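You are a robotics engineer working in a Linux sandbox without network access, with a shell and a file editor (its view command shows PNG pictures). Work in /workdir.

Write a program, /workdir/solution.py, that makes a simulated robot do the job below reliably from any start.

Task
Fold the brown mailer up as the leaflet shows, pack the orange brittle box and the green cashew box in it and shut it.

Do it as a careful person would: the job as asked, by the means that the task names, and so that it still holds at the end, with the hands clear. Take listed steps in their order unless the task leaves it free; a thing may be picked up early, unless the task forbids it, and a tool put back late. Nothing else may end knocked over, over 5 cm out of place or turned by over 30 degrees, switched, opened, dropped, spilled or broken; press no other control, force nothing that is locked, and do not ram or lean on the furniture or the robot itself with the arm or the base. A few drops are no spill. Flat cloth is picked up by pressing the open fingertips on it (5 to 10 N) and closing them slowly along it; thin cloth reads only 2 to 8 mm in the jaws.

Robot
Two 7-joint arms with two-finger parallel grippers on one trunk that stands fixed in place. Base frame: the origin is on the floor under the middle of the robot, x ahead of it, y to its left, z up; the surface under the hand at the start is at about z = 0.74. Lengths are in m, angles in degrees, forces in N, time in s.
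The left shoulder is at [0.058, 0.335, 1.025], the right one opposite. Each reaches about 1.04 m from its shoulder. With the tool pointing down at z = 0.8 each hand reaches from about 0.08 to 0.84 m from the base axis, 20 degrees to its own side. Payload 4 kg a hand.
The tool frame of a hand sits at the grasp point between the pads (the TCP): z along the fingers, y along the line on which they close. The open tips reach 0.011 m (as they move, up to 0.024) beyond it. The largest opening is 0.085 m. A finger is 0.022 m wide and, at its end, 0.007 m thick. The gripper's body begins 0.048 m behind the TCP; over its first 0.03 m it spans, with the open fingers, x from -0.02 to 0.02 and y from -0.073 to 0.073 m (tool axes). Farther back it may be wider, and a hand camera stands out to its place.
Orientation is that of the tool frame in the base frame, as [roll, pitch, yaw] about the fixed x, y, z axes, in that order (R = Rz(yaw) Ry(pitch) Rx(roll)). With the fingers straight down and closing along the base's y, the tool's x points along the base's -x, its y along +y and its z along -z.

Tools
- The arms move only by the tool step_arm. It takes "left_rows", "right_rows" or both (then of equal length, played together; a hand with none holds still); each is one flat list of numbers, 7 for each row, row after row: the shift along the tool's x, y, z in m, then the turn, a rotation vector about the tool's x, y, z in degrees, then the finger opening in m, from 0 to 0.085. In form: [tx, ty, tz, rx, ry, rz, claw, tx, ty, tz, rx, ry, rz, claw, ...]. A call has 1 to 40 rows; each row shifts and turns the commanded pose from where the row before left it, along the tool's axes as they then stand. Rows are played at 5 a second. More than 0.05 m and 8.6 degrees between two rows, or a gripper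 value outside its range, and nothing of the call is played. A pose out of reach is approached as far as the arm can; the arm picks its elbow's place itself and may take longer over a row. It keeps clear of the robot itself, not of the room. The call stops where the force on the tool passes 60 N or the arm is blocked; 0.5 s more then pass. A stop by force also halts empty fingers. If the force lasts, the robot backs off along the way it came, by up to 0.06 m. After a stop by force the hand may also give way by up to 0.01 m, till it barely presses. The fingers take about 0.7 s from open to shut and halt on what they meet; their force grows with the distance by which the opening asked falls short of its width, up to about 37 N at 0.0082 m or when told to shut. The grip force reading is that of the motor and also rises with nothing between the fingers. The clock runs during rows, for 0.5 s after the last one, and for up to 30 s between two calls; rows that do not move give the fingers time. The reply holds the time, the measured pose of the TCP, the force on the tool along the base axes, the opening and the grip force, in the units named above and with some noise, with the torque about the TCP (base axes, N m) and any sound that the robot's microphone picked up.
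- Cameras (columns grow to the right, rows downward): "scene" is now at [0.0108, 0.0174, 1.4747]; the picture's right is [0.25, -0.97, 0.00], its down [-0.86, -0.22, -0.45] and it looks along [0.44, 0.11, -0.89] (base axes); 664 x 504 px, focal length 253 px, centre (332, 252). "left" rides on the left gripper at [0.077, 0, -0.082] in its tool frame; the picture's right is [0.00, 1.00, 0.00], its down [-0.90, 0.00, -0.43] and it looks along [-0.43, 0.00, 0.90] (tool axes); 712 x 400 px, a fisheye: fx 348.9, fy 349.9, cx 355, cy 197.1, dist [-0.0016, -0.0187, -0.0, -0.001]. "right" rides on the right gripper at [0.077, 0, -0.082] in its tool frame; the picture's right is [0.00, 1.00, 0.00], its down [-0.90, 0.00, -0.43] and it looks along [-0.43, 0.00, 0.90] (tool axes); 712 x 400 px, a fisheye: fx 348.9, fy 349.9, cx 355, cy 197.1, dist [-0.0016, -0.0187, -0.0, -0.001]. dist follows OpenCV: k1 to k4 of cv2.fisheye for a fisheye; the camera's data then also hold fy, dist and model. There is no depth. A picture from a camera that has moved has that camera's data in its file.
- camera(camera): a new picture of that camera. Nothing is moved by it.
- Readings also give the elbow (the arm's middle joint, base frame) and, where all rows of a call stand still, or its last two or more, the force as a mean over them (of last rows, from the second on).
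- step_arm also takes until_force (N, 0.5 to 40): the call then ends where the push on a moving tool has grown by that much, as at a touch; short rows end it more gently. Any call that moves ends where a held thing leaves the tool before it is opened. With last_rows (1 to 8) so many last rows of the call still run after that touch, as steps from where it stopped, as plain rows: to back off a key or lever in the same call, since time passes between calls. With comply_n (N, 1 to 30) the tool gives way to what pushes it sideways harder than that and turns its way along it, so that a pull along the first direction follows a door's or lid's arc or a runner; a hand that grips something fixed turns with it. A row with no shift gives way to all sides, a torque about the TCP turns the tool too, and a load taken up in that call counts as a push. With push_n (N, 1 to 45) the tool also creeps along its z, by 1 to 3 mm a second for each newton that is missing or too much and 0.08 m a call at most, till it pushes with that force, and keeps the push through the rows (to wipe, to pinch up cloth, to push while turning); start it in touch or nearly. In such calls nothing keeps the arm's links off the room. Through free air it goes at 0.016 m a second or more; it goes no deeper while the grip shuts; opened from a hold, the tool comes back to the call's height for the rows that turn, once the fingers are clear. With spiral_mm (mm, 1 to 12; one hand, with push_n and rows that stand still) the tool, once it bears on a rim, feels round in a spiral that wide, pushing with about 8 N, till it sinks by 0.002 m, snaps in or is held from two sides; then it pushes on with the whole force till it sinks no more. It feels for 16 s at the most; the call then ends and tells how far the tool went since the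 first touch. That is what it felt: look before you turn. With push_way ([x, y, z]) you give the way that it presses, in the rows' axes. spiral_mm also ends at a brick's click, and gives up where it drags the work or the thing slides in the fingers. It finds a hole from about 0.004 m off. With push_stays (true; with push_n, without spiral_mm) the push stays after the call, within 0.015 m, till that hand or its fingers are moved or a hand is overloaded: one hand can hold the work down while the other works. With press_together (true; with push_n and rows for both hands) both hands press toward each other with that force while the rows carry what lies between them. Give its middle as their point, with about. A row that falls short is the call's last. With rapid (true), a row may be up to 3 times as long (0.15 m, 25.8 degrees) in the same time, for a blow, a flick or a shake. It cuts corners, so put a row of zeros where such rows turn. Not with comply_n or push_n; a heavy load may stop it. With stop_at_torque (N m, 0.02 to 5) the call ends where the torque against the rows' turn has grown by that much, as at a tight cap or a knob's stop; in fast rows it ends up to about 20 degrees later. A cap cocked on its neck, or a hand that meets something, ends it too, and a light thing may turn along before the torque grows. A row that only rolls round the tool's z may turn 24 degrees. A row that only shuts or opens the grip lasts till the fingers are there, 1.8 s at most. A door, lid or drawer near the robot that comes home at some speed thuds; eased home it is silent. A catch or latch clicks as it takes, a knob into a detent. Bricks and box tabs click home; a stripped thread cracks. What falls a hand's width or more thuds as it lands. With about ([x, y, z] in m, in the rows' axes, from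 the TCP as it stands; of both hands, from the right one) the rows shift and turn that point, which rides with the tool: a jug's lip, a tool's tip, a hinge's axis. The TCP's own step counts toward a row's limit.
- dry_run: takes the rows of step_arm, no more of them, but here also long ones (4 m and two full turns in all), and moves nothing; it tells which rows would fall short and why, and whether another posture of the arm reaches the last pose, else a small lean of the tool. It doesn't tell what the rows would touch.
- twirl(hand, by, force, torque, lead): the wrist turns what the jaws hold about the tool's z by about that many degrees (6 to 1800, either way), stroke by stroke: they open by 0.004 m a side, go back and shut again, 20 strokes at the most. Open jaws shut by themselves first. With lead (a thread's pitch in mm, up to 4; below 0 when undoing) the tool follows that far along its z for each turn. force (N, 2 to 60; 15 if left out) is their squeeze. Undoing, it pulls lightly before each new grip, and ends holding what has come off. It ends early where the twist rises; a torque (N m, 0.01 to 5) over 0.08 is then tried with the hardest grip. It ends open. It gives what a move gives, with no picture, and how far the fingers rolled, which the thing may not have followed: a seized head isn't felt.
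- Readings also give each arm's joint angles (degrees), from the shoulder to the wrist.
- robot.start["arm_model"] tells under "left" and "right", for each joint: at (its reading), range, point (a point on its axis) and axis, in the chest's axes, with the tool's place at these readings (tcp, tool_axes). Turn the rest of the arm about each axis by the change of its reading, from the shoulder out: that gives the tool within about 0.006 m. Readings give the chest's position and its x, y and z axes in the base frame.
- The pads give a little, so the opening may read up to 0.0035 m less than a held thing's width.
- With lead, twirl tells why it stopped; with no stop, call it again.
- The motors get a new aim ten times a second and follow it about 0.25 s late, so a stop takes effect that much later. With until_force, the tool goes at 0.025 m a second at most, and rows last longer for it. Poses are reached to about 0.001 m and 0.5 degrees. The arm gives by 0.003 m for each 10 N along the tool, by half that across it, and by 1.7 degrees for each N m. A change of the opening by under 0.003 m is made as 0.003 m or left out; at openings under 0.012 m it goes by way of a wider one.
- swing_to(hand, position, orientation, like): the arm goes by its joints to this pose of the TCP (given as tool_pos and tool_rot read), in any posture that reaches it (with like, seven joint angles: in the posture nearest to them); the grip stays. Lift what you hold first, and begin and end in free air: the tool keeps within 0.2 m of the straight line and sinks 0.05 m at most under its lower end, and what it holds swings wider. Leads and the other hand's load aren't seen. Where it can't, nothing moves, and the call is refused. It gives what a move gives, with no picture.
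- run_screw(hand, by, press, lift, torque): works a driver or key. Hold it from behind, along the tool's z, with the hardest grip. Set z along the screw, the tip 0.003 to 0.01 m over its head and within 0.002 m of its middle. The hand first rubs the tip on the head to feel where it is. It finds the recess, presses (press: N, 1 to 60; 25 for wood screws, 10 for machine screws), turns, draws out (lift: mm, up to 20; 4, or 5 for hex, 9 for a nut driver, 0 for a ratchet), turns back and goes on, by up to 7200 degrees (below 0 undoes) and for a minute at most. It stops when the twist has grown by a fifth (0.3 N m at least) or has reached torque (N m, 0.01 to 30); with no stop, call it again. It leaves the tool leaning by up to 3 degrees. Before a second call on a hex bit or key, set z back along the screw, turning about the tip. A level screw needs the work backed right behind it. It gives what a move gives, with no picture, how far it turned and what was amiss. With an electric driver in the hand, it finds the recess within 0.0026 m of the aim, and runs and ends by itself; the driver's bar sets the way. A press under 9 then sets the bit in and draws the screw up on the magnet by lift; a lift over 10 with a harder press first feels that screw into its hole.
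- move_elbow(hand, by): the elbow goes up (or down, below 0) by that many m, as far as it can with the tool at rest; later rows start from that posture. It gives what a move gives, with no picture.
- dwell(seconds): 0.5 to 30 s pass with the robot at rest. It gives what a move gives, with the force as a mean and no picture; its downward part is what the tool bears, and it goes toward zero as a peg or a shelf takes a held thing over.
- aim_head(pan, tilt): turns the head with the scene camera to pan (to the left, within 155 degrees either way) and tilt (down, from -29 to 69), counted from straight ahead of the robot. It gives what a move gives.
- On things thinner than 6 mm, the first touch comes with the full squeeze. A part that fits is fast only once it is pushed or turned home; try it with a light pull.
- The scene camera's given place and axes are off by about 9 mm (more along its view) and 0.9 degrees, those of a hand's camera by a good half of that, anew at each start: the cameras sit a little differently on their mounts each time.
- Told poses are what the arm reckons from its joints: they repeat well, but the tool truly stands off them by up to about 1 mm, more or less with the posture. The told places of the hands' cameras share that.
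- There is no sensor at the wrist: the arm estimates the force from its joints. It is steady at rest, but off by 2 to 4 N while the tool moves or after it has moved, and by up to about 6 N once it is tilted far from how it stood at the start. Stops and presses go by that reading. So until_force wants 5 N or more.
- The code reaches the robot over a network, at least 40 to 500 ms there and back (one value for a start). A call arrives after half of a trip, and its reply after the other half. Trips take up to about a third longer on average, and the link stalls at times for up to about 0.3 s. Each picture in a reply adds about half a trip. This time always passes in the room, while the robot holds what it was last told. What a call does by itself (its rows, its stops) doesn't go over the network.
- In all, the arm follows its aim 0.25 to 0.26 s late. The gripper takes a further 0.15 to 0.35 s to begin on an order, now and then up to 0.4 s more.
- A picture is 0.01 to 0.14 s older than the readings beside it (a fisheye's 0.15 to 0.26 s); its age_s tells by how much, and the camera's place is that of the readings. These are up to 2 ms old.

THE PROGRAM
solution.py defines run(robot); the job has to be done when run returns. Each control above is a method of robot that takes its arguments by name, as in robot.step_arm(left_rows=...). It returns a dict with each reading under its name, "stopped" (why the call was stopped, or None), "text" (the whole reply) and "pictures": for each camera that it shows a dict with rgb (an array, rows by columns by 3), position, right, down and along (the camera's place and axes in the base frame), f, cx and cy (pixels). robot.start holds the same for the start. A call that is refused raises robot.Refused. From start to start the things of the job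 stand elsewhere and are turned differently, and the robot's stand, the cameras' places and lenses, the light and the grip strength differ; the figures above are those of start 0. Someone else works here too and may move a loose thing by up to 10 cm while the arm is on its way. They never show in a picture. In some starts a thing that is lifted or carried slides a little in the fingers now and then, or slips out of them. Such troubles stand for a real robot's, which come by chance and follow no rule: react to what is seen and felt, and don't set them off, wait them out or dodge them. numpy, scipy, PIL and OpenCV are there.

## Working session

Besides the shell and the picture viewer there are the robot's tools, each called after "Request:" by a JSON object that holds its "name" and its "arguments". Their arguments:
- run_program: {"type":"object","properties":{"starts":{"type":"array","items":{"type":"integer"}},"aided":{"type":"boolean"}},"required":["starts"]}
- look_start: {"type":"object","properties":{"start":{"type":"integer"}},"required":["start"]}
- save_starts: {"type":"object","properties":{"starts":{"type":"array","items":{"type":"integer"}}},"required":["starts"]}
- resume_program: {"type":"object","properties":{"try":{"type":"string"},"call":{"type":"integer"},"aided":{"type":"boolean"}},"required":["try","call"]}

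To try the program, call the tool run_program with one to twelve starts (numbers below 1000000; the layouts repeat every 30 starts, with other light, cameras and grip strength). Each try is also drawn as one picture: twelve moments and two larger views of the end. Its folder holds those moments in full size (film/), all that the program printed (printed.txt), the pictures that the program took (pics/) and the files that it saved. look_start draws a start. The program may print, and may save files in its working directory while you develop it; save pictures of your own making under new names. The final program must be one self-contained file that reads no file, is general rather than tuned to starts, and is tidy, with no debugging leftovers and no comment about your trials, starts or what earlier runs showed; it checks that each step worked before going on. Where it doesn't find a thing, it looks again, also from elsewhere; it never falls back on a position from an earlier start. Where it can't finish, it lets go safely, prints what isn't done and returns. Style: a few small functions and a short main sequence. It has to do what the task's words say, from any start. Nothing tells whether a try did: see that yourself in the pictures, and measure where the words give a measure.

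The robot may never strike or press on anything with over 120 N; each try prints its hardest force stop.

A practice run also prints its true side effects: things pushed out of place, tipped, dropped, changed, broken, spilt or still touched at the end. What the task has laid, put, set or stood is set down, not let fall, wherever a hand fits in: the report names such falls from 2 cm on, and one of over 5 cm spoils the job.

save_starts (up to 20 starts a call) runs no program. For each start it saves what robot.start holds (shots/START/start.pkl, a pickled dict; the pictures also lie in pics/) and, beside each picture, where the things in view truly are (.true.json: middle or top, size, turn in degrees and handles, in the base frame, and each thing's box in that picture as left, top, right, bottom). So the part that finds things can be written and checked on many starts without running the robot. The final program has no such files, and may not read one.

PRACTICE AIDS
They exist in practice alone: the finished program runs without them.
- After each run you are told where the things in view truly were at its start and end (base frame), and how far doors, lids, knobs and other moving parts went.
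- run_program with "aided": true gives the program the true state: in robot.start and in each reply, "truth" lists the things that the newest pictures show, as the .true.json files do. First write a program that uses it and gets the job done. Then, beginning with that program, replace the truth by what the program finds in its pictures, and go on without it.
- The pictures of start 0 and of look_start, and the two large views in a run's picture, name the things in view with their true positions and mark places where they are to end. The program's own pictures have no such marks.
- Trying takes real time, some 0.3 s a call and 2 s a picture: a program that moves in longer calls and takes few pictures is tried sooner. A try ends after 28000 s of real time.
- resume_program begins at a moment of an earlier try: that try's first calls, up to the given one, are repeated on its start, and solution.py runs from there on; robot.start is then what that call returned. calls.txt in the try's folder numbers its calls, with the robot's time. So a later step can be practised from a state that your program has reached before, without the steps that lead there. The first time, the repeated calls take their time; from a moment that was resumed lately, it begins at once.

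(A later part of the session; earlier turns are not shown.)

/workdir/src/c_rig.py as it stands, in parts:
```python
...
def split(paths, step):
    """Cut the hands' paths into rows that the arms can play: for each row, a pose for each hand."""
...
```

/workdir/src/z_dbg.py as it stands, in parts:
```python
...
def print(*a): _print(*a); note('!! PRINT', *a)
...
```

```bash
cd /workdir
python3 - runs/087_start190 <<'P'
import sys
L=[l.split() for l in open(sys.argv[1]+'/calls.txt')]
segs=[];cur=[];t=0
for l in L:
    n,tt,name=int(l[0]),float(l[1]),l[3]
    if name=='camera':
        if cur: segs.append(cur); cur=[]
    else: cur.append((n,name,tt-t))
    t=tt
for s in segs:
    if 125<s[0][0]<260: print(s[0][0], s[-1][0], ' '.join(f'{x[2]:.1f}'+('' if x[1]=='step_arm' else x[1][0]) for x in s))
P
```

```text
135 153 4.3 2.0 4.3 0.9 1.4 1.5 1.5 1.6 4.1 3.7 3.0 2.1 3.2 1.6 1.6 1.6 1.5 1.9 3.2
157 161 8.9 3.2 1.8 3.0 7.7
165 172 3.4 1.1 1.9 2.5 2.6 2.3 4.7 3.2
176 195 2.4m 2.4 2.3 1.8 1.2m 1.7 1.3m 1.1 0.9m 2.4 4.2 3.6 2.7 3.0 0.8 2.7 1.0 2.3 2.0 2.2
199 260 3.0 1.9 1.0 1.3m 1.0 1.0m 1.0 0.9m 1.7 4.0 3.7 2.6 2.1 3.5 1.6 2.2 2.4 2.8 2.3 3.0 2.3 2.6 2.1 2.7 1.6 1.5 2.0 2.6 1.7 2.2 2.6 2.1 2.5 2.4 3.0 1.7 1.4 2.0 3.4 1.7 2.0 2.8 2.1 2.9 2.0 2.5 1.7 1.5 2.0 3.3 1.9 1.6 2.3 3.1 2.0 2.9 2.0 2.4 1.7 1.4 2.0 2.2
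```

View /workdir/runs/087_start190/film.png

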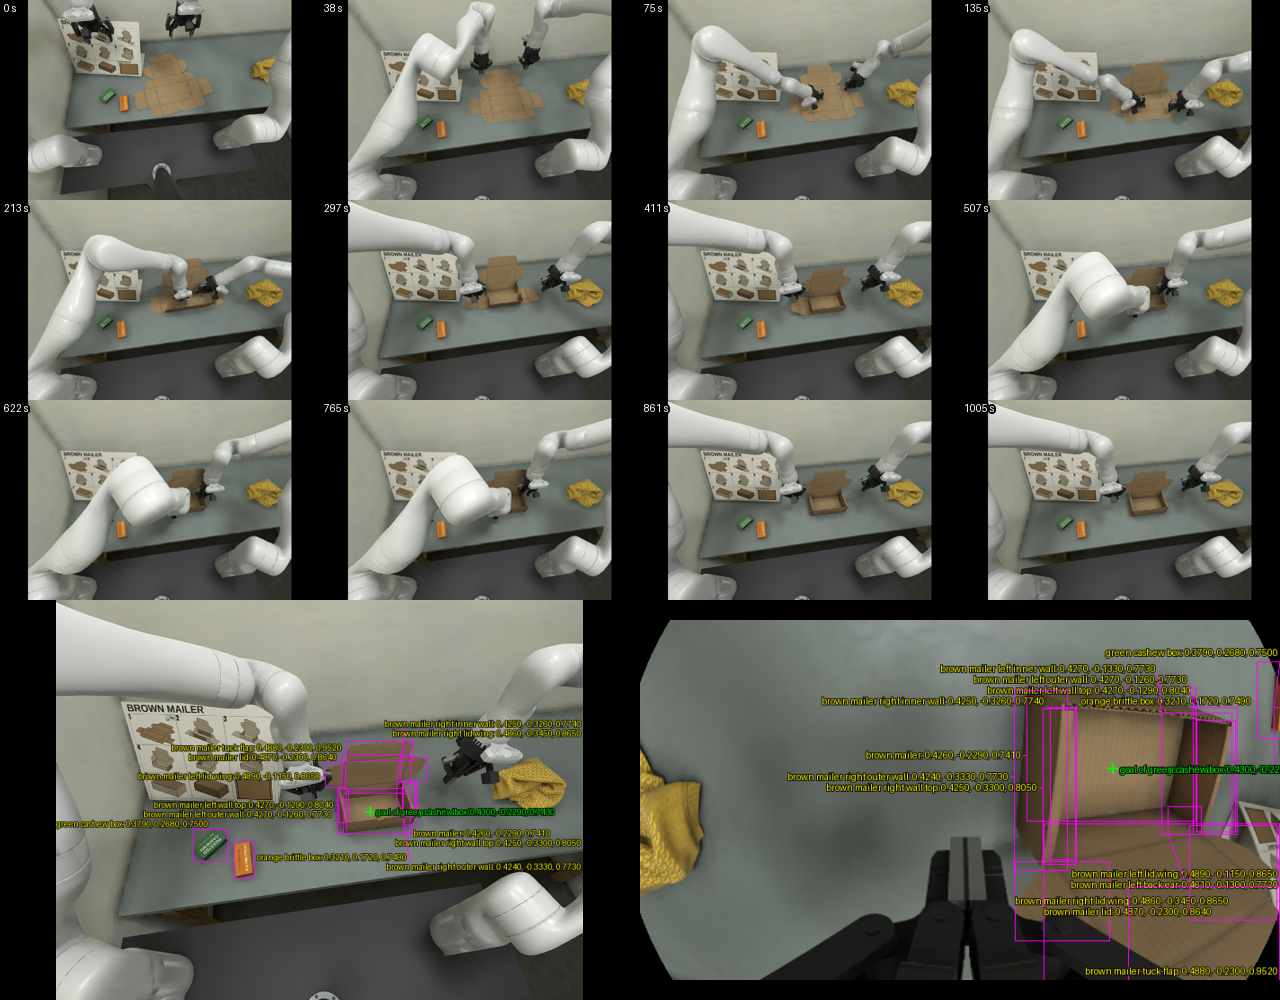

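```bash
cd /workdir && ls && cmp solution.py keep/solution_final_b.py && echo same && wc -l src/*.py && cat src/c_rig.py
```

```text
__pycache__
blankmap.npy
build.sh
c.py
c2.py
cal.py
cal2.py
cal3.py
cam.py
cart.py
cart2.py
chk.py
dbg.py
dry.py
e1.py
e2.py
e3.py
e4.py
e5.py
e6.py
e7.py
e8.py
e9.py
ev.pkl
ev.py
ev1.py
exp_drag.py
exp_drag2.py
exp_relief.py
exp_tail.py
flt
geo.py
keep
kin.py
lg
lib.py
m.png
m2.png
mean.npy
mk.sh
mkstate.py
peek.py
peek2.py
pics
replay.py
rl.py
room.py
room2.py
room3.py
runs
seg.py
sheet.py
shots
sm
smoke.py
solution.py
src
start0
steps.py
steps_051.py
stoplog.py
tab.py
v1.py
v2.py
v3.py
v4.py
same
  139 src/a_model.py
  138 src/b_vision.py
  172 src/c_rig.py
  329 src/d_steps.py
  125 src/e_pack.py
   76 src/f_main.py
  110 src/z_dbg.py
 1089 total


# ---------------------------------------------------------------- motion

# Where the mailer lies for the front and back walls, for the right side wall, and for the rest.
WORK, SIDE, TRAY = Frame(0.45, -0.23, -90), Frame(0.487, -0.22, -90), Frame(0.435, -0.22, -90)
PARK = Frame(0.46, -0.225, -90)


def between(a, b, t):
    """The pose at the share t of the way from a to b."""
    turn = Rot.from_matrix(a[1].T @ b[1]).as_rotvec()
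    return a[0] + t * (b[0] - a[0]), a[1] @ Rot.from_rotvec(t * turn).as_matrix(), a[2] + t * (b[2] - a[2])


def apart(a, b):
    """The distance (m) and the angle (degrees) between two poses."""
    return np.array([np.linalg.norm(b[0] - a[0]), np.degrees(Rot.from_matrix(a[1].T @ b[1]).magnitude())])


def split(paths, step):
    """Cut the hands' paths into rows that the arms can play: for each row, a pose for each hand."""
    rows = [{hand: hand.aim for hand in paths}]
    for i in range(max(map(len, paths.values()))):
        legs = {hand: (rows[-1][hand], path[min(i, len(path) - 1)]) for hand, path in paths.items()}
        count = max(int(np.ceil((apart(*leg) / [step, 8.4]).max())) for leg in legs.values())
        for t in np.linspace(0, 1, max(count, 1) + 1)[1:]:
            rows.append({hand: between(*leg, t) for hand, leg in legs.items()})
    return rows[1:]


class Hand:
    """One hand. Places (mm) and bearings are given as for the right hand; the left hand mirrors them."""

    def __init__(self, rig, name, sign):
        self.rig, self.name, self.sign = rig, name, sign
        self.aim = self.measured()

    def read(self, what):
        return np.array(self.rig.last[f'{self.name}_{what}'])

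    def measured(self):
        return self.read('tool_pos'), rot('xyz', self.read('tool_rot')), min(float(self.read('width')), 0.085)

    def tip(self):
        """Where the fingertips are on the mailer."""
        p, R, w = self.measured()
        return self.rig.box.local(p + R[:, 2] * reach(w))

    def at(self, tip, cam=270, to=0, lean=0, w=0, side=0, spin=0, frame=None):
        """The pose with the tip at `tip`; see tool and Frame.pose. `spin` then turns it about the u axis."""
        if self.sign < 0:
            cam, to = 180 - cam, 180 - to
        R = rot('x', spin) @ tool(cam, to, lean)
        return (frame or self.rig.box).pose(np.multiply(tip, [self.sign, 1, 1]), R, w / 1000, self.sign * side)

    def touch(self, place, normal, cam, to, lean, gap=0):
        """The pose in which the shut fingertips touch a face of the card."""
        return self.at(place + normal * (gap + np.abs(normal @ tool(cam, to, lean)) @ [11, 7, 0]), cam, to, lean)

    def row(self, pose):
        """The numbers of the row that leads from the commanded pose to this one."""
        (p, R, _), self.aim = self.aim, pose
        turn = Rot.from_matrix(R.T @ pose[1]).as_rotvec(degrees=True)
        return [float(x) for x in (*(pose[0] - p) @ R, *turn, np.clip(pose[2], 0, 0.085))]

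    def bearing(self, R):
        """The camera's bearing, counted without a jump over the wrist's range of roll."""
        R = rot('z', 90) @ R
        x = Rot.align_vectors([[0, 0, -1]], [R[:, 2]])[0].apply(R[:, 0])
        return (np.degrees(np.arctan2(x[1], self.sign * x[0])) + 45) % 360 - 45

    def route(self, goal, height):
        """Up to `height` (mm), across, and down to `goal`."""
        a, b = ((np.r_[p[:2], max(p[2], TABLE + height / 1000)], R, w) for p, R, w in (self.aim, goal))
        start, end = self.bearing(a[1]), self.bearing(b[1])
        rolls = [(between(a, b, t)[0], tool(self.sign * (start + t * (end - start) - 90)), b[2]) for t in (1 / 3, 2 / 3)]
        return [a, *rolls * bool(abs(end - start) > 120), b, goal]

    def move(self, *poses, **options):
        return self.rig.play({self: poses}, **options)

    def go(self, goal, height):
        self.move(*self.route(goal, height), step=0.045)

    def holds(self, low, high):
        return low <= 1000 * self.read('width') <= high

    def expect_grip(self, low, high, what):
        if not self.holds(low, high):
            raise Trouble(f'the {self.name} hand does not hold {what}')


class Rig:
    """The robot, and the mailer as it was last seen."""

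    def __init__(self, robot):
        self.robot, self.last = robot, robot.start
        self.hands = self.left, self.right = Hand(self, 'left', -1), Hand(self, 'right', 1)
        self.mounts = {name: np.zeros(8) for name in ('scene', 'left', 'right')}
        self.box, self.angles, self.calibrated = WORK, {}, False
        self.busy, self.heard, self.locked, self.packed = [], '', set(), {}

    def do(self, control, **arguments):
        self.last = getattr(self.robot, control)(**arguments)
        self.heard += self.last.get('heard', '')

    def play(self, paths, step=0.03, **options):
        """Move hands together, each through its list of poses. Tells whether a touch ended the move."""
        rows, self.busy, jolts = split(paths, step), list(paths), 0
        while rows:
            goals = {hand: hand.aim for hand in self.hands}
            numbers = {hand.name + '_rows': [x for row in rows[:40] for x in hand.row(row[hand])] for hand in rows[0]}
            self.do('step_arm', **numbers, **options)
            why = self.last['stopped'] or ''
            short = 'hand out of reach' in self.last['text']
            for hand in self.hands if why else rows[0] if short else ():
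                hand.aim = *hand.measured()[:2], hand.aim[2]
            overloaded = 'blocked' in why or 'passed its limit' in why
            jolts += overloaded
            holder = any(f'({hand.name} hand)' in why for hand in self.hands if hand not in paths)
            if 'left the tool' in why or overloaded and holder and jolts < 3:
                rows = rows[max(int((re.findall(r'row (\d+)', why) or [len(rows[:40])])[0]) - 1, 0):]
                rows = split({hand: [row.get(hand, goals[hand]) for row in rows] for hand in self.hands}, step)
            elif short or overloaded:
                raise Trouble(why or 'a hand could not reach its place')
            elif why:
                return True
            else:
                rows = rows[40:]
        return False

    def views(self, *cameras):
        return [View(name, self.robot.camera(camera=name)['pictures'][name], self.mounts) for name in cameras]


def park(rig, *hands, tip=(185, -50, 140), cam=270, lean=10):
    """Take hands to where they are clear of the mailer and their cameras see it."""
    rig.play({hand: hand.route(hand.at(tip, cam, 0, lean, frame=PARK), 110) for hand in hands}, step=0.045)
    for hand in hands:
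        if apart(hand.aim, hand.measured())[0] > 0.0025:
            hand.aim = *hand.measured()[:2], 0.0


def raise_elbow(rig):
    """Bring the left elbow in over the arm, away from the room's side wall."""
    if rig.left.read('elbow')[1] > 0.24:
        rig.do('move_elbow', hand='left', by=0.2)


def lean_in(hand, goal):
    """Go to a pose that leans outward by stages, since the elbow swings out on the way."""
    for share in (0.4, 0.5, 1):
        hand.move(between(hand.aim, goal, share), step=0.045)
        raise_elbow(hand.rig)


def get_ready(rig):
    """Bring both arms into the posture that leaves their wrists room to roll, and aim the head at the table."""
    rig.play({hand: [(np.r_[hand.aim[0][:2], 1.09], hand.aim[1], 0.0)] for hand in rig.hands})
    for hand, y, posture in ((rig.left, 0.15, [20, 25, -10, 85, 5, 70, 150]), (rig.right, -0.25, [-20, 30, -55, 90, 28, 72, 140])):
        hand.aim = np.array([0.44, y, 1.09]), DOWN, 0.0
        rig.do('swing_to', hand=hand.name, position=list(hand.aim[0]), orientation=[180, 0, 180], like=posture)
    rig.do('aim_head', pan=-8, tilt=57)


def let_go(rig):
    """Open the fingers a little and draw the hands back along them, the one that was moving first."""
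    for hand in sorted(rig.hands, key=lambda hand: hand not in rig.busy):
        p, R, w = hand.measured()
        w = min(w + 0.012, 0.085) if w > 0.002 else 0.0
        hand.move(*[(p, R, w)] * 3, (p - 0.07 * R[:, 2], R, w))
```

```bash
cd /workdir && cat src/d_steps.py
```

```text
# ---------------------------------------------------------------- finding and squaring up the mailer

def find_mailer(rig, views, guesses):
    """The best fit among the guessed fold angles: near the last known place or, failing that, anywhere."""
    def best(frame):
        fits = [fit(views, 'brown', mailer_shape, frame, angles, not rig.calibrated) for angles in guesses]
        return max(fits, key=lambda f: f[0] + 0.02 * (f is fits[0]))
    found = best(rig.box) if rig.calibrated else (0,)
    if found[0] < 0.75:
        frame = search(views[0], 'brown', mailer_shape, rig.box, guesses[0], range(0, 360, 5))
        found = max(found, best(frame), key=lambda f: f[0])
    return found


def look(rig, change=()):
    """Find the mailer's place and fold angles; it may have taken on the angles in `change`, fully or in part."""
    guesses = [{**rig.angles, **{panel: np.interp(share, [0, 1], [rig.angles.get(panel, 0), change[panel]])
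                                 for panel in change}} for share in ((1, 0.55, 0) if change else (1,))]
    for tip in ((185, -50, 140), (185, -110, 200), (240, -80, 250)):
        park(rig, *rig.hands, tip=tip)
        share, box, angles = find_mailer(rig, rig.views('scene', 'left', 'right'), guesses)
        if share > 0.5:
            rig.box, rig.angles = box, angles
            return raise_elbow(rig)
    raise Trouble('the mailer was not found')


def drag(rig, place):
    """Slide the blank under two fingertips toward a place; a long turn is made in strokes, clear of the table's edges."""
    box, middle, turn = rig.box, np.array([0, 65, 0]), rig.box.turn_to(place)
    hub = place.point([0, 65 if abs(turn) < 35 else 35, 0])
    shift = hub - box.point(middle)
    if abs(turn) >= 35:
        turn = np.clip(turn, -45, 45) * (np.linalg.norm(shift) < 0.04)
    leftward = rot('z', box.yaw + turn / 2)[1, :2]
    pair = max([(148, 0), (-148, 0)], [(-148, 0), (148, 0)], [(0, 185), (0, -85)], [(0, -85), (0, 185)],
               key=lambda p: leftward @ np.subtract(*p))

    def finger(hand, t, z):
        frame = Frame(*(box.point(middle) + t * shift)[:2], box.yaw + t * turn)
        p, R = (pair[0], tool(180, 90, 8)) if hand is rig.left else (pair[1], DOWN)
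        return frame.point([*p, z] - middle) - R[:, 2] * reach(0), R, 0.0

    def stroke(hand):
        z = 1 - 3.5 * travel[hand] / longest  # a fingertip that the blank turns about must not pin it down
        far = 1.15 + 0.008 / longest  # the blank lags behind the fingertips
        return [finger(hand, t, z) for t in (0, *np.linspace(0, far, 8))] + [finger(hand, far, 20)]
    travel = {hand: apart(finger(hand, 0, 0), finger(hand, 1, 0))[0] for hand in rig.hands}
    longest = max(travel.values())
    rig.play({hand: hand.route(finger(hand, 0, 20), 120) for hand in rig.hands}, step=0.045)
    rig.play({hand: stroke(hand) for hand in rig.hands}, step=0.015)


def pinch_front(H):
    """Take the standing front wall between the fingers."""
    H.go(H.at([-5, -85, 75], 0, 0, 10, 30), 150)
    H.move(*[H.at([-5, -61.5, z], 0, 0, 10, w) for z, w in [(72, 30), (35, 30)] + [(35, 0)] * 4])
    H.expect_grip(1.5, 6, 'the front wall')


def release_front(H):
    H.move(*[H.at([-5, -61.5, z], 0, 0, 10, w) for z, w in [(35, 0)] + [(36, 30)] * 3 + [(72, 30)]],
           H.at([-5, -85, 150], 0, 0, 10, 30))


def shift_tray(rig, place):
    """Slide the tray to a place by its front wall."""
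    pinch_front(rig.right)
    rig.box = place
    rig.right.move(rig.right.at([-5, -61.5, 35], 0, 0, 10), step=0.015)
    release_front(rig.right)


def bring(rig, place):
    """If the mailer is not near the place, slide it there: closely, or near enough if that takes many strokes."""
    for strokes in range(20):
        if rig.box.near(place, *((10, 2.5) if 0 < strokes < 13 else (22, 6))):
            return
        (shift_tray if rig.locked else drag)(rig, place)
        look(rig)
    raise Trouble('the mailer would not slide into place')


def calibrate(rig):
    """Correct the cameras' mounts from pictures of the flat blank that are taken from opposite sides."""
    park(rig, *rig.hands)
    views = rig.views('scene', 'left', 'right')
    park(rig, *rig.hands, tip=(135, 120, 150), cam=90, lean=0)
    views += rig.views('left', 'right')
    rig.calibrated = fit(views, 'brown', mailer_shape, rig.box, {}, calibrate=True)[0] > 0.7


# ---------------------------------------------------------------- folding; A is the hand that acts, H the one that holds

def hold(H, u, v, depth, to, lean, height=120):
    """Press the shut fingertips on the card, aiming `depth` mm into it."""
    H.go(H.at([u, v, 25], 270, to, lean), height)
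    H.move(H.at([u, v, CARD - depth], 270, to, lean))


def crease(A, pose_at, angles, back):
    """Push a panel through the angles, keep it there till the crease sets, and leave it by the angles in `back`."""
    A.move(*map(pose_at, angles))
    A.rig.do('dwell', seconds=10)
    A.move(*map(pose_at, back))


def lift_wall(A, H, wall):
    """Peel up an ear of the back or the front wall, lift the wall by it, and flatten the ear again."""
    e, ear = (1 if wall == 'back' else -1), f'right {wall} ear'
    cam, top = 180 - 90 * e, 56 + 6 * e

    def pad(u, z, lean=8):
        return A.at([u, 92 * e, z], cam, 0, lean, 50, e)

    def grip(a, w=0, out=0):
        tip = rot('x', e * a) @ [119 + out, 30 * e, 19 + out] + [0, 61.5 * e, CARD / 2]
        return A.at(tip, cam, 0, 45, w, spin=e * a)

    def press(a):
        return A.touch(*spot(ear, 150, 78 * e, {ear: a, wall: 23}, face=1), cam, 0, 20)
    hold(H, 20, 32 * e, 17, -5 - 10 * e, 42)
    A.go(pad(169, 15), 150)
    A.move(pad(169, -1.5), pad(152, -1.5), step=0.004)
    A.move(*[pad(92 + 60 * cs(a)[0], 60 * cs(a)[1] - 0.5) for a in (5, 10, 20, 30, 40, 50, 58)])
    A.move(pad(150, 50), pad(175, 42, 20), pad(175, 10, 45), pad(128, 10, 45))
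    A.move(grip(0, 24), grip(0, 12), *[grip(0)] * 3)
    A.expect_grip(1.5, 6, f'the {wall} ear')
    A.move(*map(grip, np.linspace(0, top, 8)))
    A.move(*map(grip, np.linspace(top, top / 2, 4)), *[grip(top / 2, 30)] * 2, grip(top / 2, 30, 35))
    A.move(A.at([150, 75 * e, 75], cam, 0, 20), press(40), press(15), press(-7))
    A.move(press(50))


def fold_back_wall(A, H):
    """Reach under the lifted lid and push the back wall over, first by the lid and then by the wall itself."""
    def at(a, u=130):
        place = spot('back', np.interp(a, [82, 92], [u, 10]), np.interp(a, [82, 92], [200, 116]), {'back': a})
        return A.touch(*place, 90, np.interp(a, [50, 82, 92], [0, 20, 70]), np.interp(a, [82, 92, 120], [50, 30, 15]),
                       gap=np.interp(a, [20, 80], [14, 0]))
    hold(H, 55, -92, 12, -45, 45, height=80)
    A.go(at(20, 185), 130)
    crease(A, at, np.r_[20:82:5, 82:92:1.7, 92:104:2.6, 104:126:1, 126:140:2.6], (120, 100, 92))
    A.move(A.at([10, 135, 60], 90, 70, 25), A.at([220, 130, 80], 90, 40, 25))


def fold_front_wall(A, H):
    """Push the lifted front wall over by its upper edge."""
    def at(a):
        r, below = np.interp(a, [80, 100, 125, 140], [63, 56, 56, 51]), np.interp(a, [20, 80, 100], [12, 14, -3])
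        return A.at([30, np.interp(a, [50, 90], [-68, -71]) - r * cs(a)[0], 1.4 + r * cs(a)[1] - below], 270, 0, np.interp(a, [20, 90], [0, 25]))
    hold(H, 15, 11, 20, 0, 28)
    A.go(A.at([30, -142, 5]), 120)
    crease(A, at, np.r_[14:90:8, 90:105:3, 105:129:0.8, 129:142:3], (100, 60))


def fold_ear(A, wall):
    e, ear = (1 if wall == 'back' else -1), f'right {wall} ear'

    def at(a, out=47):
        to = np.interp(a, [0, 45, 145], [-25, -10, -15] if e > 0 else [-30, 0, 25])
        lean = np.interp(a, [90, 145], [43, 35]) if e > 0 else 28
        return A.touch(*spot(ear, 100 + out, 77 * e, {ear: a, wall: 77}), 270, to, lean)
    A.go(at(-15, 70) if e > 0 else A.at([150, -110, 22], 270, -15, 28), 110)
    crease(A, at, np.linspace(-15, 150, 20), (130, 110, 90, 70))
    A.move(at(60, 60))


def fold_ears(A, H):
    """Push in the two ears on A's side."""
    hold(H, 20, 0, 10, 0, 15)
    fold_ear(A, 'back')
    fold_ear(A, 'front')


def under_side(A, outer, roll, w=0):
    """A fingertip on the outside of the inner side wall, which is rolled over the outer one by `roll` degrees."""
    top = min(roll - 10, 90)
    place, normal = spot('right inner', 218, 0, {'right outer': outer, 'right top': top, 'right inner': roll - top})
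    lean = np.interp(outer, [30, 85], [30, 0])
    out = np.array([cs(lean)[0], 0, -cs(lean)[1]])
    return A.at(place + 4.5 * (normal * abs(normal @ out) + out), 270, 0, lean, w, 1)


def lift_side(A, H):
    """Peel up the free edge of the side flap, get under it and raise the flap."""
    def pad(u, z):
        return A.at([u, 0, z], 270, 0, 8, 50, -1)
    arc = [(np.interp(a, [25, 45], [66, 63]), *cs(a)) for a in (5, 10, 20, 25, 30, 35, 40, 45, 50, 55)]
    hold(H, 18, 0, 11, 0, 3)
    A.go(pad(245, 15), 150)
    raise_elbow(A.rig)
    A.move(pad(245, -1.5), pad(230, -1.5), step=0.004)
    A.move(*[pad(164 + r * c, r * s - 0.5) for r, c, s in arc])
    A.move(pad(225, 55), pad(270, 55), A.at([255, 0, 40], 270, 0, 30), A.at([255, 0, 8], 270, 0, 30))
    A.move(*[under_side(A, a, 25) for a in (*range(0, 91, 10), 70, 50, 30, 15)], A.at([250, 0, 50], 270, 0, 30))


def pinch_ears(H):
    """Draw the two ears on H's side together, which stands the front and back walls upright. Gives H's way off them."""
    def at(z, w, v=0):
        return H.at([100, v, z], 180, w=w)
    H.go(at(80, 85), 110)
    H.move(at(68, 85), at(59, 85), step=0.004)
    H.move(*[at(np.interp(w, [53, 85], [49, 58]), w) for w in (*range(81, 52, -4), 53, 53)])
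    return at(64, 53, -4), at(90, 53, -15)


def pinch_side(H):
    """Take the finished side wall on H's side between the fingers. Gives H's way off it."""
    def at(z, w):
        return H.at([100, 0, z], w=w)
    H.go(at(85, 35), 100)
    H.move(at(45, 35), *[at(45, 6)] * 3, at(41, 6))
    H.expect_grip(7, 16, 'the side wall')
    return *[at(46, 35)] * 3, at(85, 35)


def astride(A, u, z, w, side=0):
    """The fingers on both sides of the double wall, leaning so that the palm can press on its top."""
    return A.at([u, 30, z], 270, 270, 33, w, side)


def roll_side(A):
    """Roll the inner side wall over the ears and take both walls between the fingers."""
    at = partial(astride, A)
    lean_in(A, A.at([255, 0, 130], 270, 0, 30))
    A.move(A.at([255, 0, 8], 270, 0, 30))
    A.move(*[under_side(A, a, 30) for a in range(0, 91, 10)], *[under_side(A, 90, 30, w) for w in (15, 30, 45, 60, 75, 75)])
    A.move(*[under_side(A, 90, roll, 75) for roll in np.linspace(30, 135, 15)])
    A.move(at(66, 33, 75, 1), at(70, 27, 65, 1), *[at(74, 27, w, 1) for w in (55, 45, 37, 32, 32)])


def press_side(A):
    """Squeeze the inner side wall to the outer one and bring the palm down on both."""
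    A.move(*[astride(A, 105, 22, w, -1) for w in (26, 22, 18, 14, 8.3, 8.3, 8.3)])
    A.move(astride(A, 97, -5, 8.3), step=0.003)


def seat_side(A, *squeezes):
    """Keep pressing, and ease and renew the squeeze till the wall's tabs click into their slots."""
    for squeeze in squeezes:
        A.move(*[astride(A, 97, -7, 14)] * 5)
        if 'click' in A.rig.heard:
            return A.rig.locked.add(A)
        A.move(*[astride(A, 97, -6, squeeze)] * 5)


def fold_side(A, H):
    """Fold the double wall on A's side; H steadies the other side by its ears or, once that is done, by its wall."""
    way_off = pinch_ears(H) if A.name == 'right' else pinch_side(H)
    roll_side(A)
    A.rig.heard = ''
    press_side(A)
    seat_side(A, 6)
    H.move(*way_off)
    for tries_left in (3, 2, 1, 0):
        if A not in A.rig.locked:
            seat_side(A, 6, 3, 0, 14)
        # Front and back walls that lean in jam the inner wall; they spring back when the hand eases off.
        A.move(*[astride(A, *p) for p in [(99, 10, 14), (100, 22, 20), (100, 27, 32), (100, 27, 32)]])
        if A in A.rig.locked or not tries_left:
            break
        press_side(A)
    A.move(*[astride(A, *p) for p in [(97, 27, 40), (82, 33, 70), (82, 33, 70), (82, 95, 70)]])


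def fold_flap(A, H):
    """Fold the tuck flap forward while H holds the standing lid by a wing."""
    def wing(z, w, v=61.5):
        return H.at([130, v, z], 0, 0, 15, w)

    def at(a):
        return A.touch(*spot('flap', -76, 289, {'flap': a, 'back': 90}), 270, 0, 28)
    H.go(wing(185, 40), 200)
    H.move(wing(135, 40), *[wing(135, 0)] * 4)
    H.expect_grip(1.5, 6, 'the wing')
    A.go(at(-20), 275)
    crease(A, at, np.r_[-20:90:9, 90:135:4], (120, 100, 80, 55))
    A.move(A.at([100, 0, 215], 270, 0, 28), A.at([185, -50, 215], 270, 0, 10))
    H.move(*[wing(136, 40)] * 3, wing(190, 40), wing(190, 40, -50))


def fold_wing(A, H):
    """Fold the wing on A's side forward while H holds the front wall."""
    def at(a, out=45):
        return A.touch(*spot('right wing', 91.8 + out, 185, {'right wing': a, 'back': 90}), 180,
                       np.interp(a, [0, 60, 140], [-8, -5, -25]), np.interp(a, [90, 150], [50, 56]))
    pinch_front(H)
    H.move(H.at([-5, -61.5, 29], 0, 0, 10))
    lean_in(A, at(20, 95))
    A.move(at(-20, 85), at(-20))
    crease(A, at, np.r_[-20:145:9, 145:164:3], (120, 100, 80, 55))
    A.move(at(55, 70))
    release_front(H)


def fork(A, lid, back, w, tilt=50):
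    """The open hand astride the lid's front corner, its rear fingertip on the lid `back` mm from the corner."""
    place, _ = spot('lid', -40, 244 - back, {'lid': lid, 'back': 90})
    return A.at(place, 0, 270, lid - tilt, w, -1)


def shut_lid(A, H):
    """Swing the lid down with one finger while the other bends the flap in behind the front wall."""
    def tuck(lid, flap):
        back, (c, s), (c2, s2) = np.interp(flap, [75, 116], [40, 55]), cs(50), cs(50 + flap)
        return fork(A, lid, back, back * (s - c * s2 / c2) + 3.5)
    H.go(H.at([140, 0, 80], 0, 0, 30), 110)
    H.move(H.at([108, 0, 75], 0, 0, 30), H.at([108, 0, 51], 0, 0, 30))
    behind = min(A.rig.angles.get('lid', 0), 50) - 7
    A.go(fork(A, behind, 38, 85, tilt=behind), 250)
    A.move(*[fork(A, lid, 40, 85, tilt=lid) for lid in np.linspace(behind + 7, 48, 13)])
    A.move(*[tuck(50, flap) for flap in (75, 85, 95, 105, 110, 116, 116, 116)])
    A.move(*[tuck(lid, 116) for lid in (54, 58, 62, 66, 69, 71.5)])
    A.move(*[fork(A, 72 + 3 * t, 55, 58 + 27 * t, tilt=56 + 7 * t) for t in np.linspace(0, 1, 10)])
    A.move(*[fork(A, lid, 55, 85, tilt=lid - 12) for lid in range(78, 94, 3)])
    A.move(A.at([-40, -20, 110], 0, w=85, side=-1), A.at([0, -48, 110], 0))
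    H.move(H.at([108, 0, 75], 0, 0, 30), H.at([185, -50, 140], 0, 0, 10))


def press_lid(A):
    """Press the lid home lightly by the middle of its front edge."""
    A.go(A.at([0, -48, 85], 0), 110)
    A.move(A.at([0, -48, 60], 0), step=0.005)
    A.rig.do('dwell', seconds=10)
    A.move(A.at([0, -48, 66], 0), step=0.001)
```

```bash
cd /workdir && cat src/f_main.py && cat build.sh && cat mkstate.py && cat peek2.py && cat src/z_dbg.py
```

```text
# ---------------------------------------------------------------- the job

Step = namedtuple('Step', 'name place angles act check')


def plan(rig):
    """The steps in the leaflet's order, each with where the mailer has to lie and the fold angles that it leaves."""
    L, R = rig.hands

    def step(name, place, angles, action, *arguments, check=None):
        return Step(name, place, angles, partial(action, *arguments), check or partial(folded, rig, angles))

    def ears(A, H):
        return step(f'{A.name} ears', WORK, {f'{A.name} back ear': 88, f'{A.name} front ear': 88}, fold_ears, A, H)

    def side(A, H, place):
        outer, top, inner = (f'{A.name} {part}' for part in ('outer', 'top', 'inner'))
        return (step(f'{A.name} side lifted', place, {outer: 20, inner: 17}, lift_side, A, H),
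                step(f'{A.name} side wall', place, {outer: 90, top: 91, inner: 89, 'back': 90, 'front': 90},
                     fold_side, A, H, check=lambda: A in rig.locked and folded(rig, {outer: 90})))

    def carton(colour):
        return step(f'{colour} box', TRAY, {}, pack, rig, colour, check=lambda: colour in rig.packed)
    return [step('blank measured', WORK, {}, calibrate, rig, check=lambda: rig.calibrated),
            step('back wall lifted', WORK, {'back': 16, 'right back ear': 10}, lift_wall, R, L, 'back'),
            step('back wall', WORK, {'back': 78}, fold_back_wall, R, L),
            step('front wall lifted', WORK, {'front': 16}, lift_wall, R, L, 'front'),
            step('front wall', WORK, {'front': 78}, fold_front_wall, R, L, check=partial(folded, rig, {'front': 82})),
            ears(R, L), ears(L, R), *side(R, L, SIDE), *side(L, R, TRAY),
            carton('orange'), carton('green'),
            step('tuck flap', TRAY, {'flap': 78}, fold_flap, R, L, check=partial(folded, rig, {'flap': 45})),
            step('right wing', TRAY, {'right wing': 91}, fold_wing, R, L),
            step('left wing', TRAY, {'left wing': 91}, fold_wing, L, R),
            step('lid tucked in', TRAY, {'lid': 87, 'flap': 90}, shut_lid, R, L),
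            step('lid pressed home', None, {'lid': 90}, press_lid, R)]


def folded(rig, angles):
    return all(rig.angles.get(panel, 0) > max(angle - 9, angle / 2) for panel, angle in angles.items())


def attempt(rig, step):
    """Do a step and look whether it worked."""
    bring(rig, step.place or rig.box)
    try:
        step.act()
    except (Trouble, rig.robot.Refused) as trouble:
        print(f'{step.name}: {trouble}')
        let_go(rig)
    look(rig, step.angles)
    return step.check()


def run(robot):
    rig = Rig(robot)
    steps, done, failures = plan(rig), 0, []
    try:
        get_ready(rig)
        look(rig)
        while done < len(steps):
            if attempt(rig, steps[done]):
                done += 1
                continue
            failures.append(done)
            if failures.count(done) == 5:
                raise Trouble(f'{steps[done].name} failed five times')
            if done and not steps[done - 1].check():
                done -= 1
        print('The mailer is folded, packed and shut.')
    except (Trouble, robot.Refused) as trouble:
        with suppress(Trouble, robot.Refused):
            let_go(rig)
            park(rig, *rig.hands)
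        print(f'Stopped: {trouble}. Not done: {", ".join(step.name for step in steps[done:])}.')
#!/bin/bash
# ./build.sh            final
# ./build.sh dbg [LAST|-] [RUNDIR FIRST]
cd /workdir
cat src/[a-y]_*.py > solution.py
if [ "$1" = dbg ]; then
  cat src/z_dbg.py >> solution.py
  python3 - "$2" "$3" "$4" >> solution.py <<'P'
import sys,pickle
last,run,first=sys.argv[1:4]
print('LAST =',repr(last if last not in ('','-') else None)); print('FIRST =',repr(first or None))
if first:
    s=pickle.load(open(f'runs/{run}/states.pkl','rb'))[first]; print('STATE =',repr(s)); print('resume at call',s['call'],file=sys.stderr)
P
fi
python3 smoke.py | tail -3
"""mkstate.py RUN 'STEP' CALL CALIB_CALLS...: rebuild a resume state for a final-build run from its pictures."""
import sys,glob,pickle
args=sys.argv[1:]
exec(open('replay.py').read().split("if __name__")[0])
run=glob.glob(f'runs/{args[0]}*')[0]; M={n:np.zeros(8) for n in ('scene','left','right')}
def views(calls): return [View(pic(run,c).split('_')[-1][:-4],cam.load(pic(run,c)),M) for c in calls]
cal=list(map(int,args[3:]))
V=views(cal); f=search(V[0],'brown',mailer_shape,WORK,{},range(0,360,5))
for _ in range(2): s,f,_a=fit(V[:3],'brown',mailer_shape,f,{},True)
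s,f,_a=fit(V,'brown',mailer_shape,f,{},True); print(s,f.o,f.yaw,M)
class R: pass
rig=R(); rig.hands=[R(),R()]; rig.hands[0].name='left'; rig.hands[1].name='right'; rig.left=rig.hands[0]
A={}
for st in plan(rig):
    if st.name==args[1]: break
    A.update(st.angles)
c=int(args[2]); V=views([c-2,c-1,c]); f=search(V[0],'brown',mailer_shape,f,A,[0])
for _ in range(2): s,f,A=fit(V,'brown',mailer_shape,f,A)
print(s,f.o,f.yaw,{k:round(v) for k,v in A.items()})
def aim(sign):
    h=Hand.__new__(Hand); h.sign=sign; p,Rm,w=h.at((185,-50,140),270,0,10,frame=PARK); return p.tolist(),Rm.tolist(),0.0
pickle.dump({args[1]:dict(call=c,packed={},box=[*map(float,f.o[:2]),float(f.yaw)],angles={k:float(v) for k,v in A.items()},mounts={k:v.tolist() for k,v in M.items()},left=aim(-1),right=aim(1))},open(run+'/states.pkl','wb'))
import numpy as np
def run(robot):
    seen = {}
    for c in ('scene', 'left', 'right'):
        r = robot.camera(camera=c)
        for t in r.get('truth') or []:
            if 'now' in t: seen[t['name'][13:]] = t['now']
            elif t['name'] == 'brown mailer': seen['M'] = (t['centre'], t['yaw'], t.get('tilt'))
    print(seen)
    print({k: np.round(v, 4).tolist() for k, v in robot.start.items() if k.endswith(('pos', 'force', 'width', 'rot'))}, robot.start.get('stopped'), robot.start.get('heard'))


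# ================================================================ DEBUG
import inspect, os, pickle, time
LOG = open('log.txt', 'w') if os.getcwd() != '/workdir' else None
np.set_printoptions(suppress=True, precision=1)
SHORT = {'front wall':'F','back wall':'B','lid':'LID','left front ear':'lfe','right front ear':'rfe','left back ear':'lbe','right back ear':'rbe','left outer wall':'lo','left wall top':'lt','left inner wall':'li','right outer wall':'ro','right wall top':'rt','right inner wall':'ri','left lid wing':'lw','right lid wing':'rw','tuck flap':'T'}
MINE = {'front':'F','back':'B','lid':'LID','flap':'T', **{f'{s} {n}': s[0] + k for s in ('left','right') for n, k in (('front ear','fe'),('back ear','be'),('outer','o'),('top','t'),('inner','i'),('wing','w'))}}
SEEN, NOW, THINGS, CALLS, RIG = {}, {}, {}, [0], [None]
def note(*a): LOG and (LOG.write(" ".join(map(str, a)) + "\n"), LOG.flush())
def ints(x): return ','.join(f'{v:.0f}' for v in x)
FLAT = {'front wall':(0,-93.3),'back wall':(0,93),'lid':(0,184.3),'left outer wall':(-134.8,0),'right outer wall':(134.8,0),'left inner wall':(-204.3,0),'right inner wall':(204.3,0)}
def true_frame():
    if 'brown mailer' not in THINGS: return None
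    m = THINGS['brown mailer']; c = np.array(m['centre'][:2]); y0 = m['yaw']; a = []
    for n, t in THINGS.items():
        if n[13:] in FLAT:
            d = np.array(t['centre'][:2]) - c; e = rot('z', y0)[:2, :2] @ FLAT[n[13:]]
            x = (e[0]*d[1]-e[1]*d[0]) / (np.linalg.norm(e)*np.linalg.norm(d) + 1e-9)
            if abs(x) < 0.03 and np.linalg.norm(d) > 0.05: a.append((np.degrees(x), d @ d))
    a = np.array(a + [(0, 0.02)])
    return Frame(*c, y0 + np.clip(np.average(a[:, 0], weights=a[:, 1]), -0.5, 0.5))
def rel(f, box): return ints(1000 * (f.o - box.o)[:2] @ box.R[:2, :2]) + f' y{(f.yaw - box.yaw + 180) % 360 - 180:.1f}'
def absorb(r):
    for t in r.get('truth') or []:
        THINGS[t['name']] = t
        if 'now' in t: NOW[SHORT.get(t['name'][13:], t['name'])] = t['now']
def say(rig, control):
    r, box = rig.last, rig.box
    st = [f for f in inspect.stack(0)[2:12] if f.function not in ('do', 'play', 'move', 'go', '<lambda>', 'logged')]
    s = f"{CALLS[0]} {st[0].function}" + ('' if control == 'step_arm' else '.' + control)
    for h in rig.hands:
        p, R, w = h.measured()
        s += f" {h.name[0].upper()}" + ints(1000 * (p + R[:, 2] * reach(w) - box.o) @ box.R) + (f" w{h.read('width')*1000:.0f}" if w > 0.001 else '') + " f" + ints(h.read('force') @ box.R)
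        if apart(h.aim, h.measured())[0] > 0.027: s += f" !!off q{ints(h.read('joint angles'))}"
    if r['stopped']: s += ' STOP ' + str(r['stopped'])[:200]
    for k in r:
        if not k.startswith(('left_','right_','chest','head','stop','t','pictures','hardest','arm_model')) and 'allow a turn' not in k and control != 'move_elbow' or 'the ' in k and 'allow a turn' not in k and control != 'move_elbow': s += f' <{k}: {r[k]}>'
    s += f" ELB{r['left_elbow'][1]:.2f}" if r['left_elbow'][1] > 0.37 else f" e{100 * r['left_elbow'][1]:.0f}"
    absorb(r); f = true_frame()
    if f:
        s += ' | M' + rel(f, box) + (f" tilt{THINGS['brown mailer']['tilt']}" if THINGS['brown mailer']['tilt'] > 1 else '')
        for k in sorted(NOW):
            if abs(NOW[k] - SEEN.get(k, 0)) >= 2.5: s += f' {k}={NOW[k]:.0f}'; SEEN[k] = NOW[k]
        for c in CARTONS:
            for n, t in THINGS.items():
                if n.startswith(c) and np.linalg.norm(np.subtract(t['centre'], SEEN.get(c, t['centre']))) > 0.002: s += f" {c}@{ints(1000 * (t['centre'] - box.o) @ box.R)} y{t['yaw'] - box.yaw:.0f}"
                if n.startswith(c): SEEN[c] = t['centre']
    note(s)
_do, _views, _fit, _look, _plan = Rig.do, Rig.views, fit, look, plan
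def logged(self, control, **a):
    _do(self, control, **a); CALLS[0] += 1; say(self, control)
Rig.do = logged
def views(self, *cameras):
    out = []
    for name in cameras:
        r = self.robot.camera(camera=name); CALLS[0] += 1; absorb(r)
        out.append(View(name, r['pictures'][name], self.mounts)); out[-1].call = CALLS[0]
    return out
Rig.views = views
RECORD = []
def fit(views, colour, shape, frame, angles, calibrate=False):
    t0 = time.process_time(); out = _fit(views, colour, shape, frame, angles, calibrate)
    t = [t for n, t in THINGS.items() if n.startswith(colour)]
    f = true_frame() if colour == 'brown' else Frame(*t[0]['centre'][:2], t[0]['yaw']) if t else None
    note(f"    fit {colour} {[v.call for v in views]} share {out[0]:.2f}", 'err ' + rel(out[1], f) if f else f'at {out[1].o[:2] * 1000} {out[1].yaw:.1f}',
         ' '.join(f"{MINE[k]}={a:.0f}" + (f"/{NOW[MINE[k]]:.0f}" if MINE[k] in NOW else '') for k, a in out[2].items()), f'{time.process_time() - t0:.1f}s')
    if calibrate and len(views) > 3: note('    mounts', {k: np.round(v, 2).tolist() for k, v in views[0].mounts.items()})
    RECORD.append(dict(calls=[v.call for v in views], names=[v.name for v in views], colour=colour, frame=(*frame.o[:2], frame.yaw), angles=dict(angles), mounts={k: v.copy() for k, v in views[0].mounts.items()},
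                       true=f and (*f.o[:2], f.yaw), now={k: NOW[m] for k, m in MINE.items() if m in NOW}))
    pickle.dump(RECORD, open('fits.pkl', 'wb'))
    return out
_attempt, _get_ready, STATES = attempt, get_ready, {}
class Last(Exception): pass
def attempt(rig, step):
    if step.name == LAST: raise Last
    name = step.name
    while name in STATES: name += '+'
    STATES[name] = dict(call=CALLS[0], packed={k: float(v) for k, v in rig.packed.items()}, box=[*map(float, rig.box.o[:2]), float(rig.box.yaw)], angles={k: float(v) for k, v in rig.angles.items()}, mounts={k: v.tolist() for k, v in rig.mounts.items()},
                        **{h.name: (h.aim[0].tolist(), h.aim[1].tolist(), float(h.aim[2])) for h in rig.hands})
    pickle.dump(STATES, open('states.pkl', 'wb'))
    note(f"== {name} (resume at call {CALLS[0]}, t={rig.last.get('time')})")
    ok = _attempt(rig, step)
    if not ok: note('!! FAILED', name); print('failed:', name)
    return ok
def plan(rig):
    steps = _plan(rig); absorb(rig.last)
    return steps[[s.name for s in steps].index(FIRST.rstrip('+')):] if FIRST else steps
def get_ready(rig):
    global look
    if not FIRST: return _get_ready(rig)
    CALLS[0] = STATE['call']; rig.calibrated = not FIRST.startswith('blank'); rig.box = Frame(*STATE['box']); rig.locked = {h for h in rig.hands if STATE['angles'].get(h.name + ' outer', 0) > 80}; rig.angles = STATE['angles']; rig.packed = STATE.get('packed', {}); rig.mounts.update({k: np.array((v + [0, 0])[:8]) for k, v in STATE['mounts'].items()})
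    for h in rig.hands: h.aim = np.array(STATE[h.name][0]), np.array(STATE[h.name][1]), STATE[h.name][2]
    def look(rig):
        global look
        look = _look
_run, _print = run, print
def print(*a): _print(*a); note('!! PRINT', *a)
def run(robot):
    try: _run(robot)
    except Last: pass
    note('END', {k: round(v) for k, v in NOW.items()})
DROPS = []
_put = put
def put(rig, colour, u):
    if not DROPS or DROPS[0][0] != colour: return _put(rig, colour, u)
    _, du, dv = DROPS.pop(0); L, w = rig.left, CARTONS[colour][1]
    L.go(L.at([265, -15, 80], w=w - 6), 80); L.move(L.at([-du, dv, 80], w=w - 6)); L.move(*[L.at([-du, dv, 80], w=w + 10)] * 4)
    rig.do('dwell', seconds=1); note('   DROPPED', [(t['centre'], t.get('tilt'), t['yaw']) for n, t in THINGS.items() if n.startswith(colour)])
    raise Trouble('test drop')
```

```bash
cd /workdir && sed -n 170,215p runs/087_start190/calls.txt | cut -c1-220; cat runs/087_start190/printed.txt | cut -c1-300; cp peek2.py solution.py
```

```text
170 403.0 s step_arm
171 407.7 s step_arm
172 410.9 s step_arm
173 411.0 s camera
174 411.2 s camera
175 411.5 s camera
176 413.9 s move_elbow
177 416.3 s step_arm
178 418.6 s step_arm
179 420.4 s step_arm
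180 421.6 s move_elbow
181 423.3 s step_arm
182 424.6 s move_elbow
183 425.7 s step_arm
184 426.6 s move_elbow
185 429.0 s step_arm
186 433.2 s step_arm
187 436.8 s step_arm
188 439.5 s step_arm
189 442.5 s step_arm
190 443.3 s step_arm
191 446.0 s step_arm
192 447.0 s step_arm
193 449.3 s step_arm
194 451.3 s step_arm
195 453.5 s step_arm
196 453.7 s camera
197 453.9 s camera
198 454.2 s camera
199 457.2 s step_arm
200 459.1 s step_arm
201 460.1 s step_arm
202 461.4 s move_elbow
203 462.4 s step_arm
204 463.4 s move_elbow
205 464.4 s step_arm
206 465.3 s move_elbow
207 467.0 s step_arm
208 471.0 s step_arm
209 474.7 s step_arm
210 477.3 s step_arm
211 479.4 s step_arm
212 482.9 s step_arm
213 484.5 s step_arm
214 486.7 s step_arm
215 489.1 s step_arm
left side wall: stopped in row 3 (left hand): the force on the tool passed its limit at 60 N (the readings are from after the stop); the commanded pose is now the measured one
Stopped: left side wall failed five times. Not done: left side wall, orange box, green box, tuck flap, right wing, left wing, lid tucked in, lid pressed home.
```

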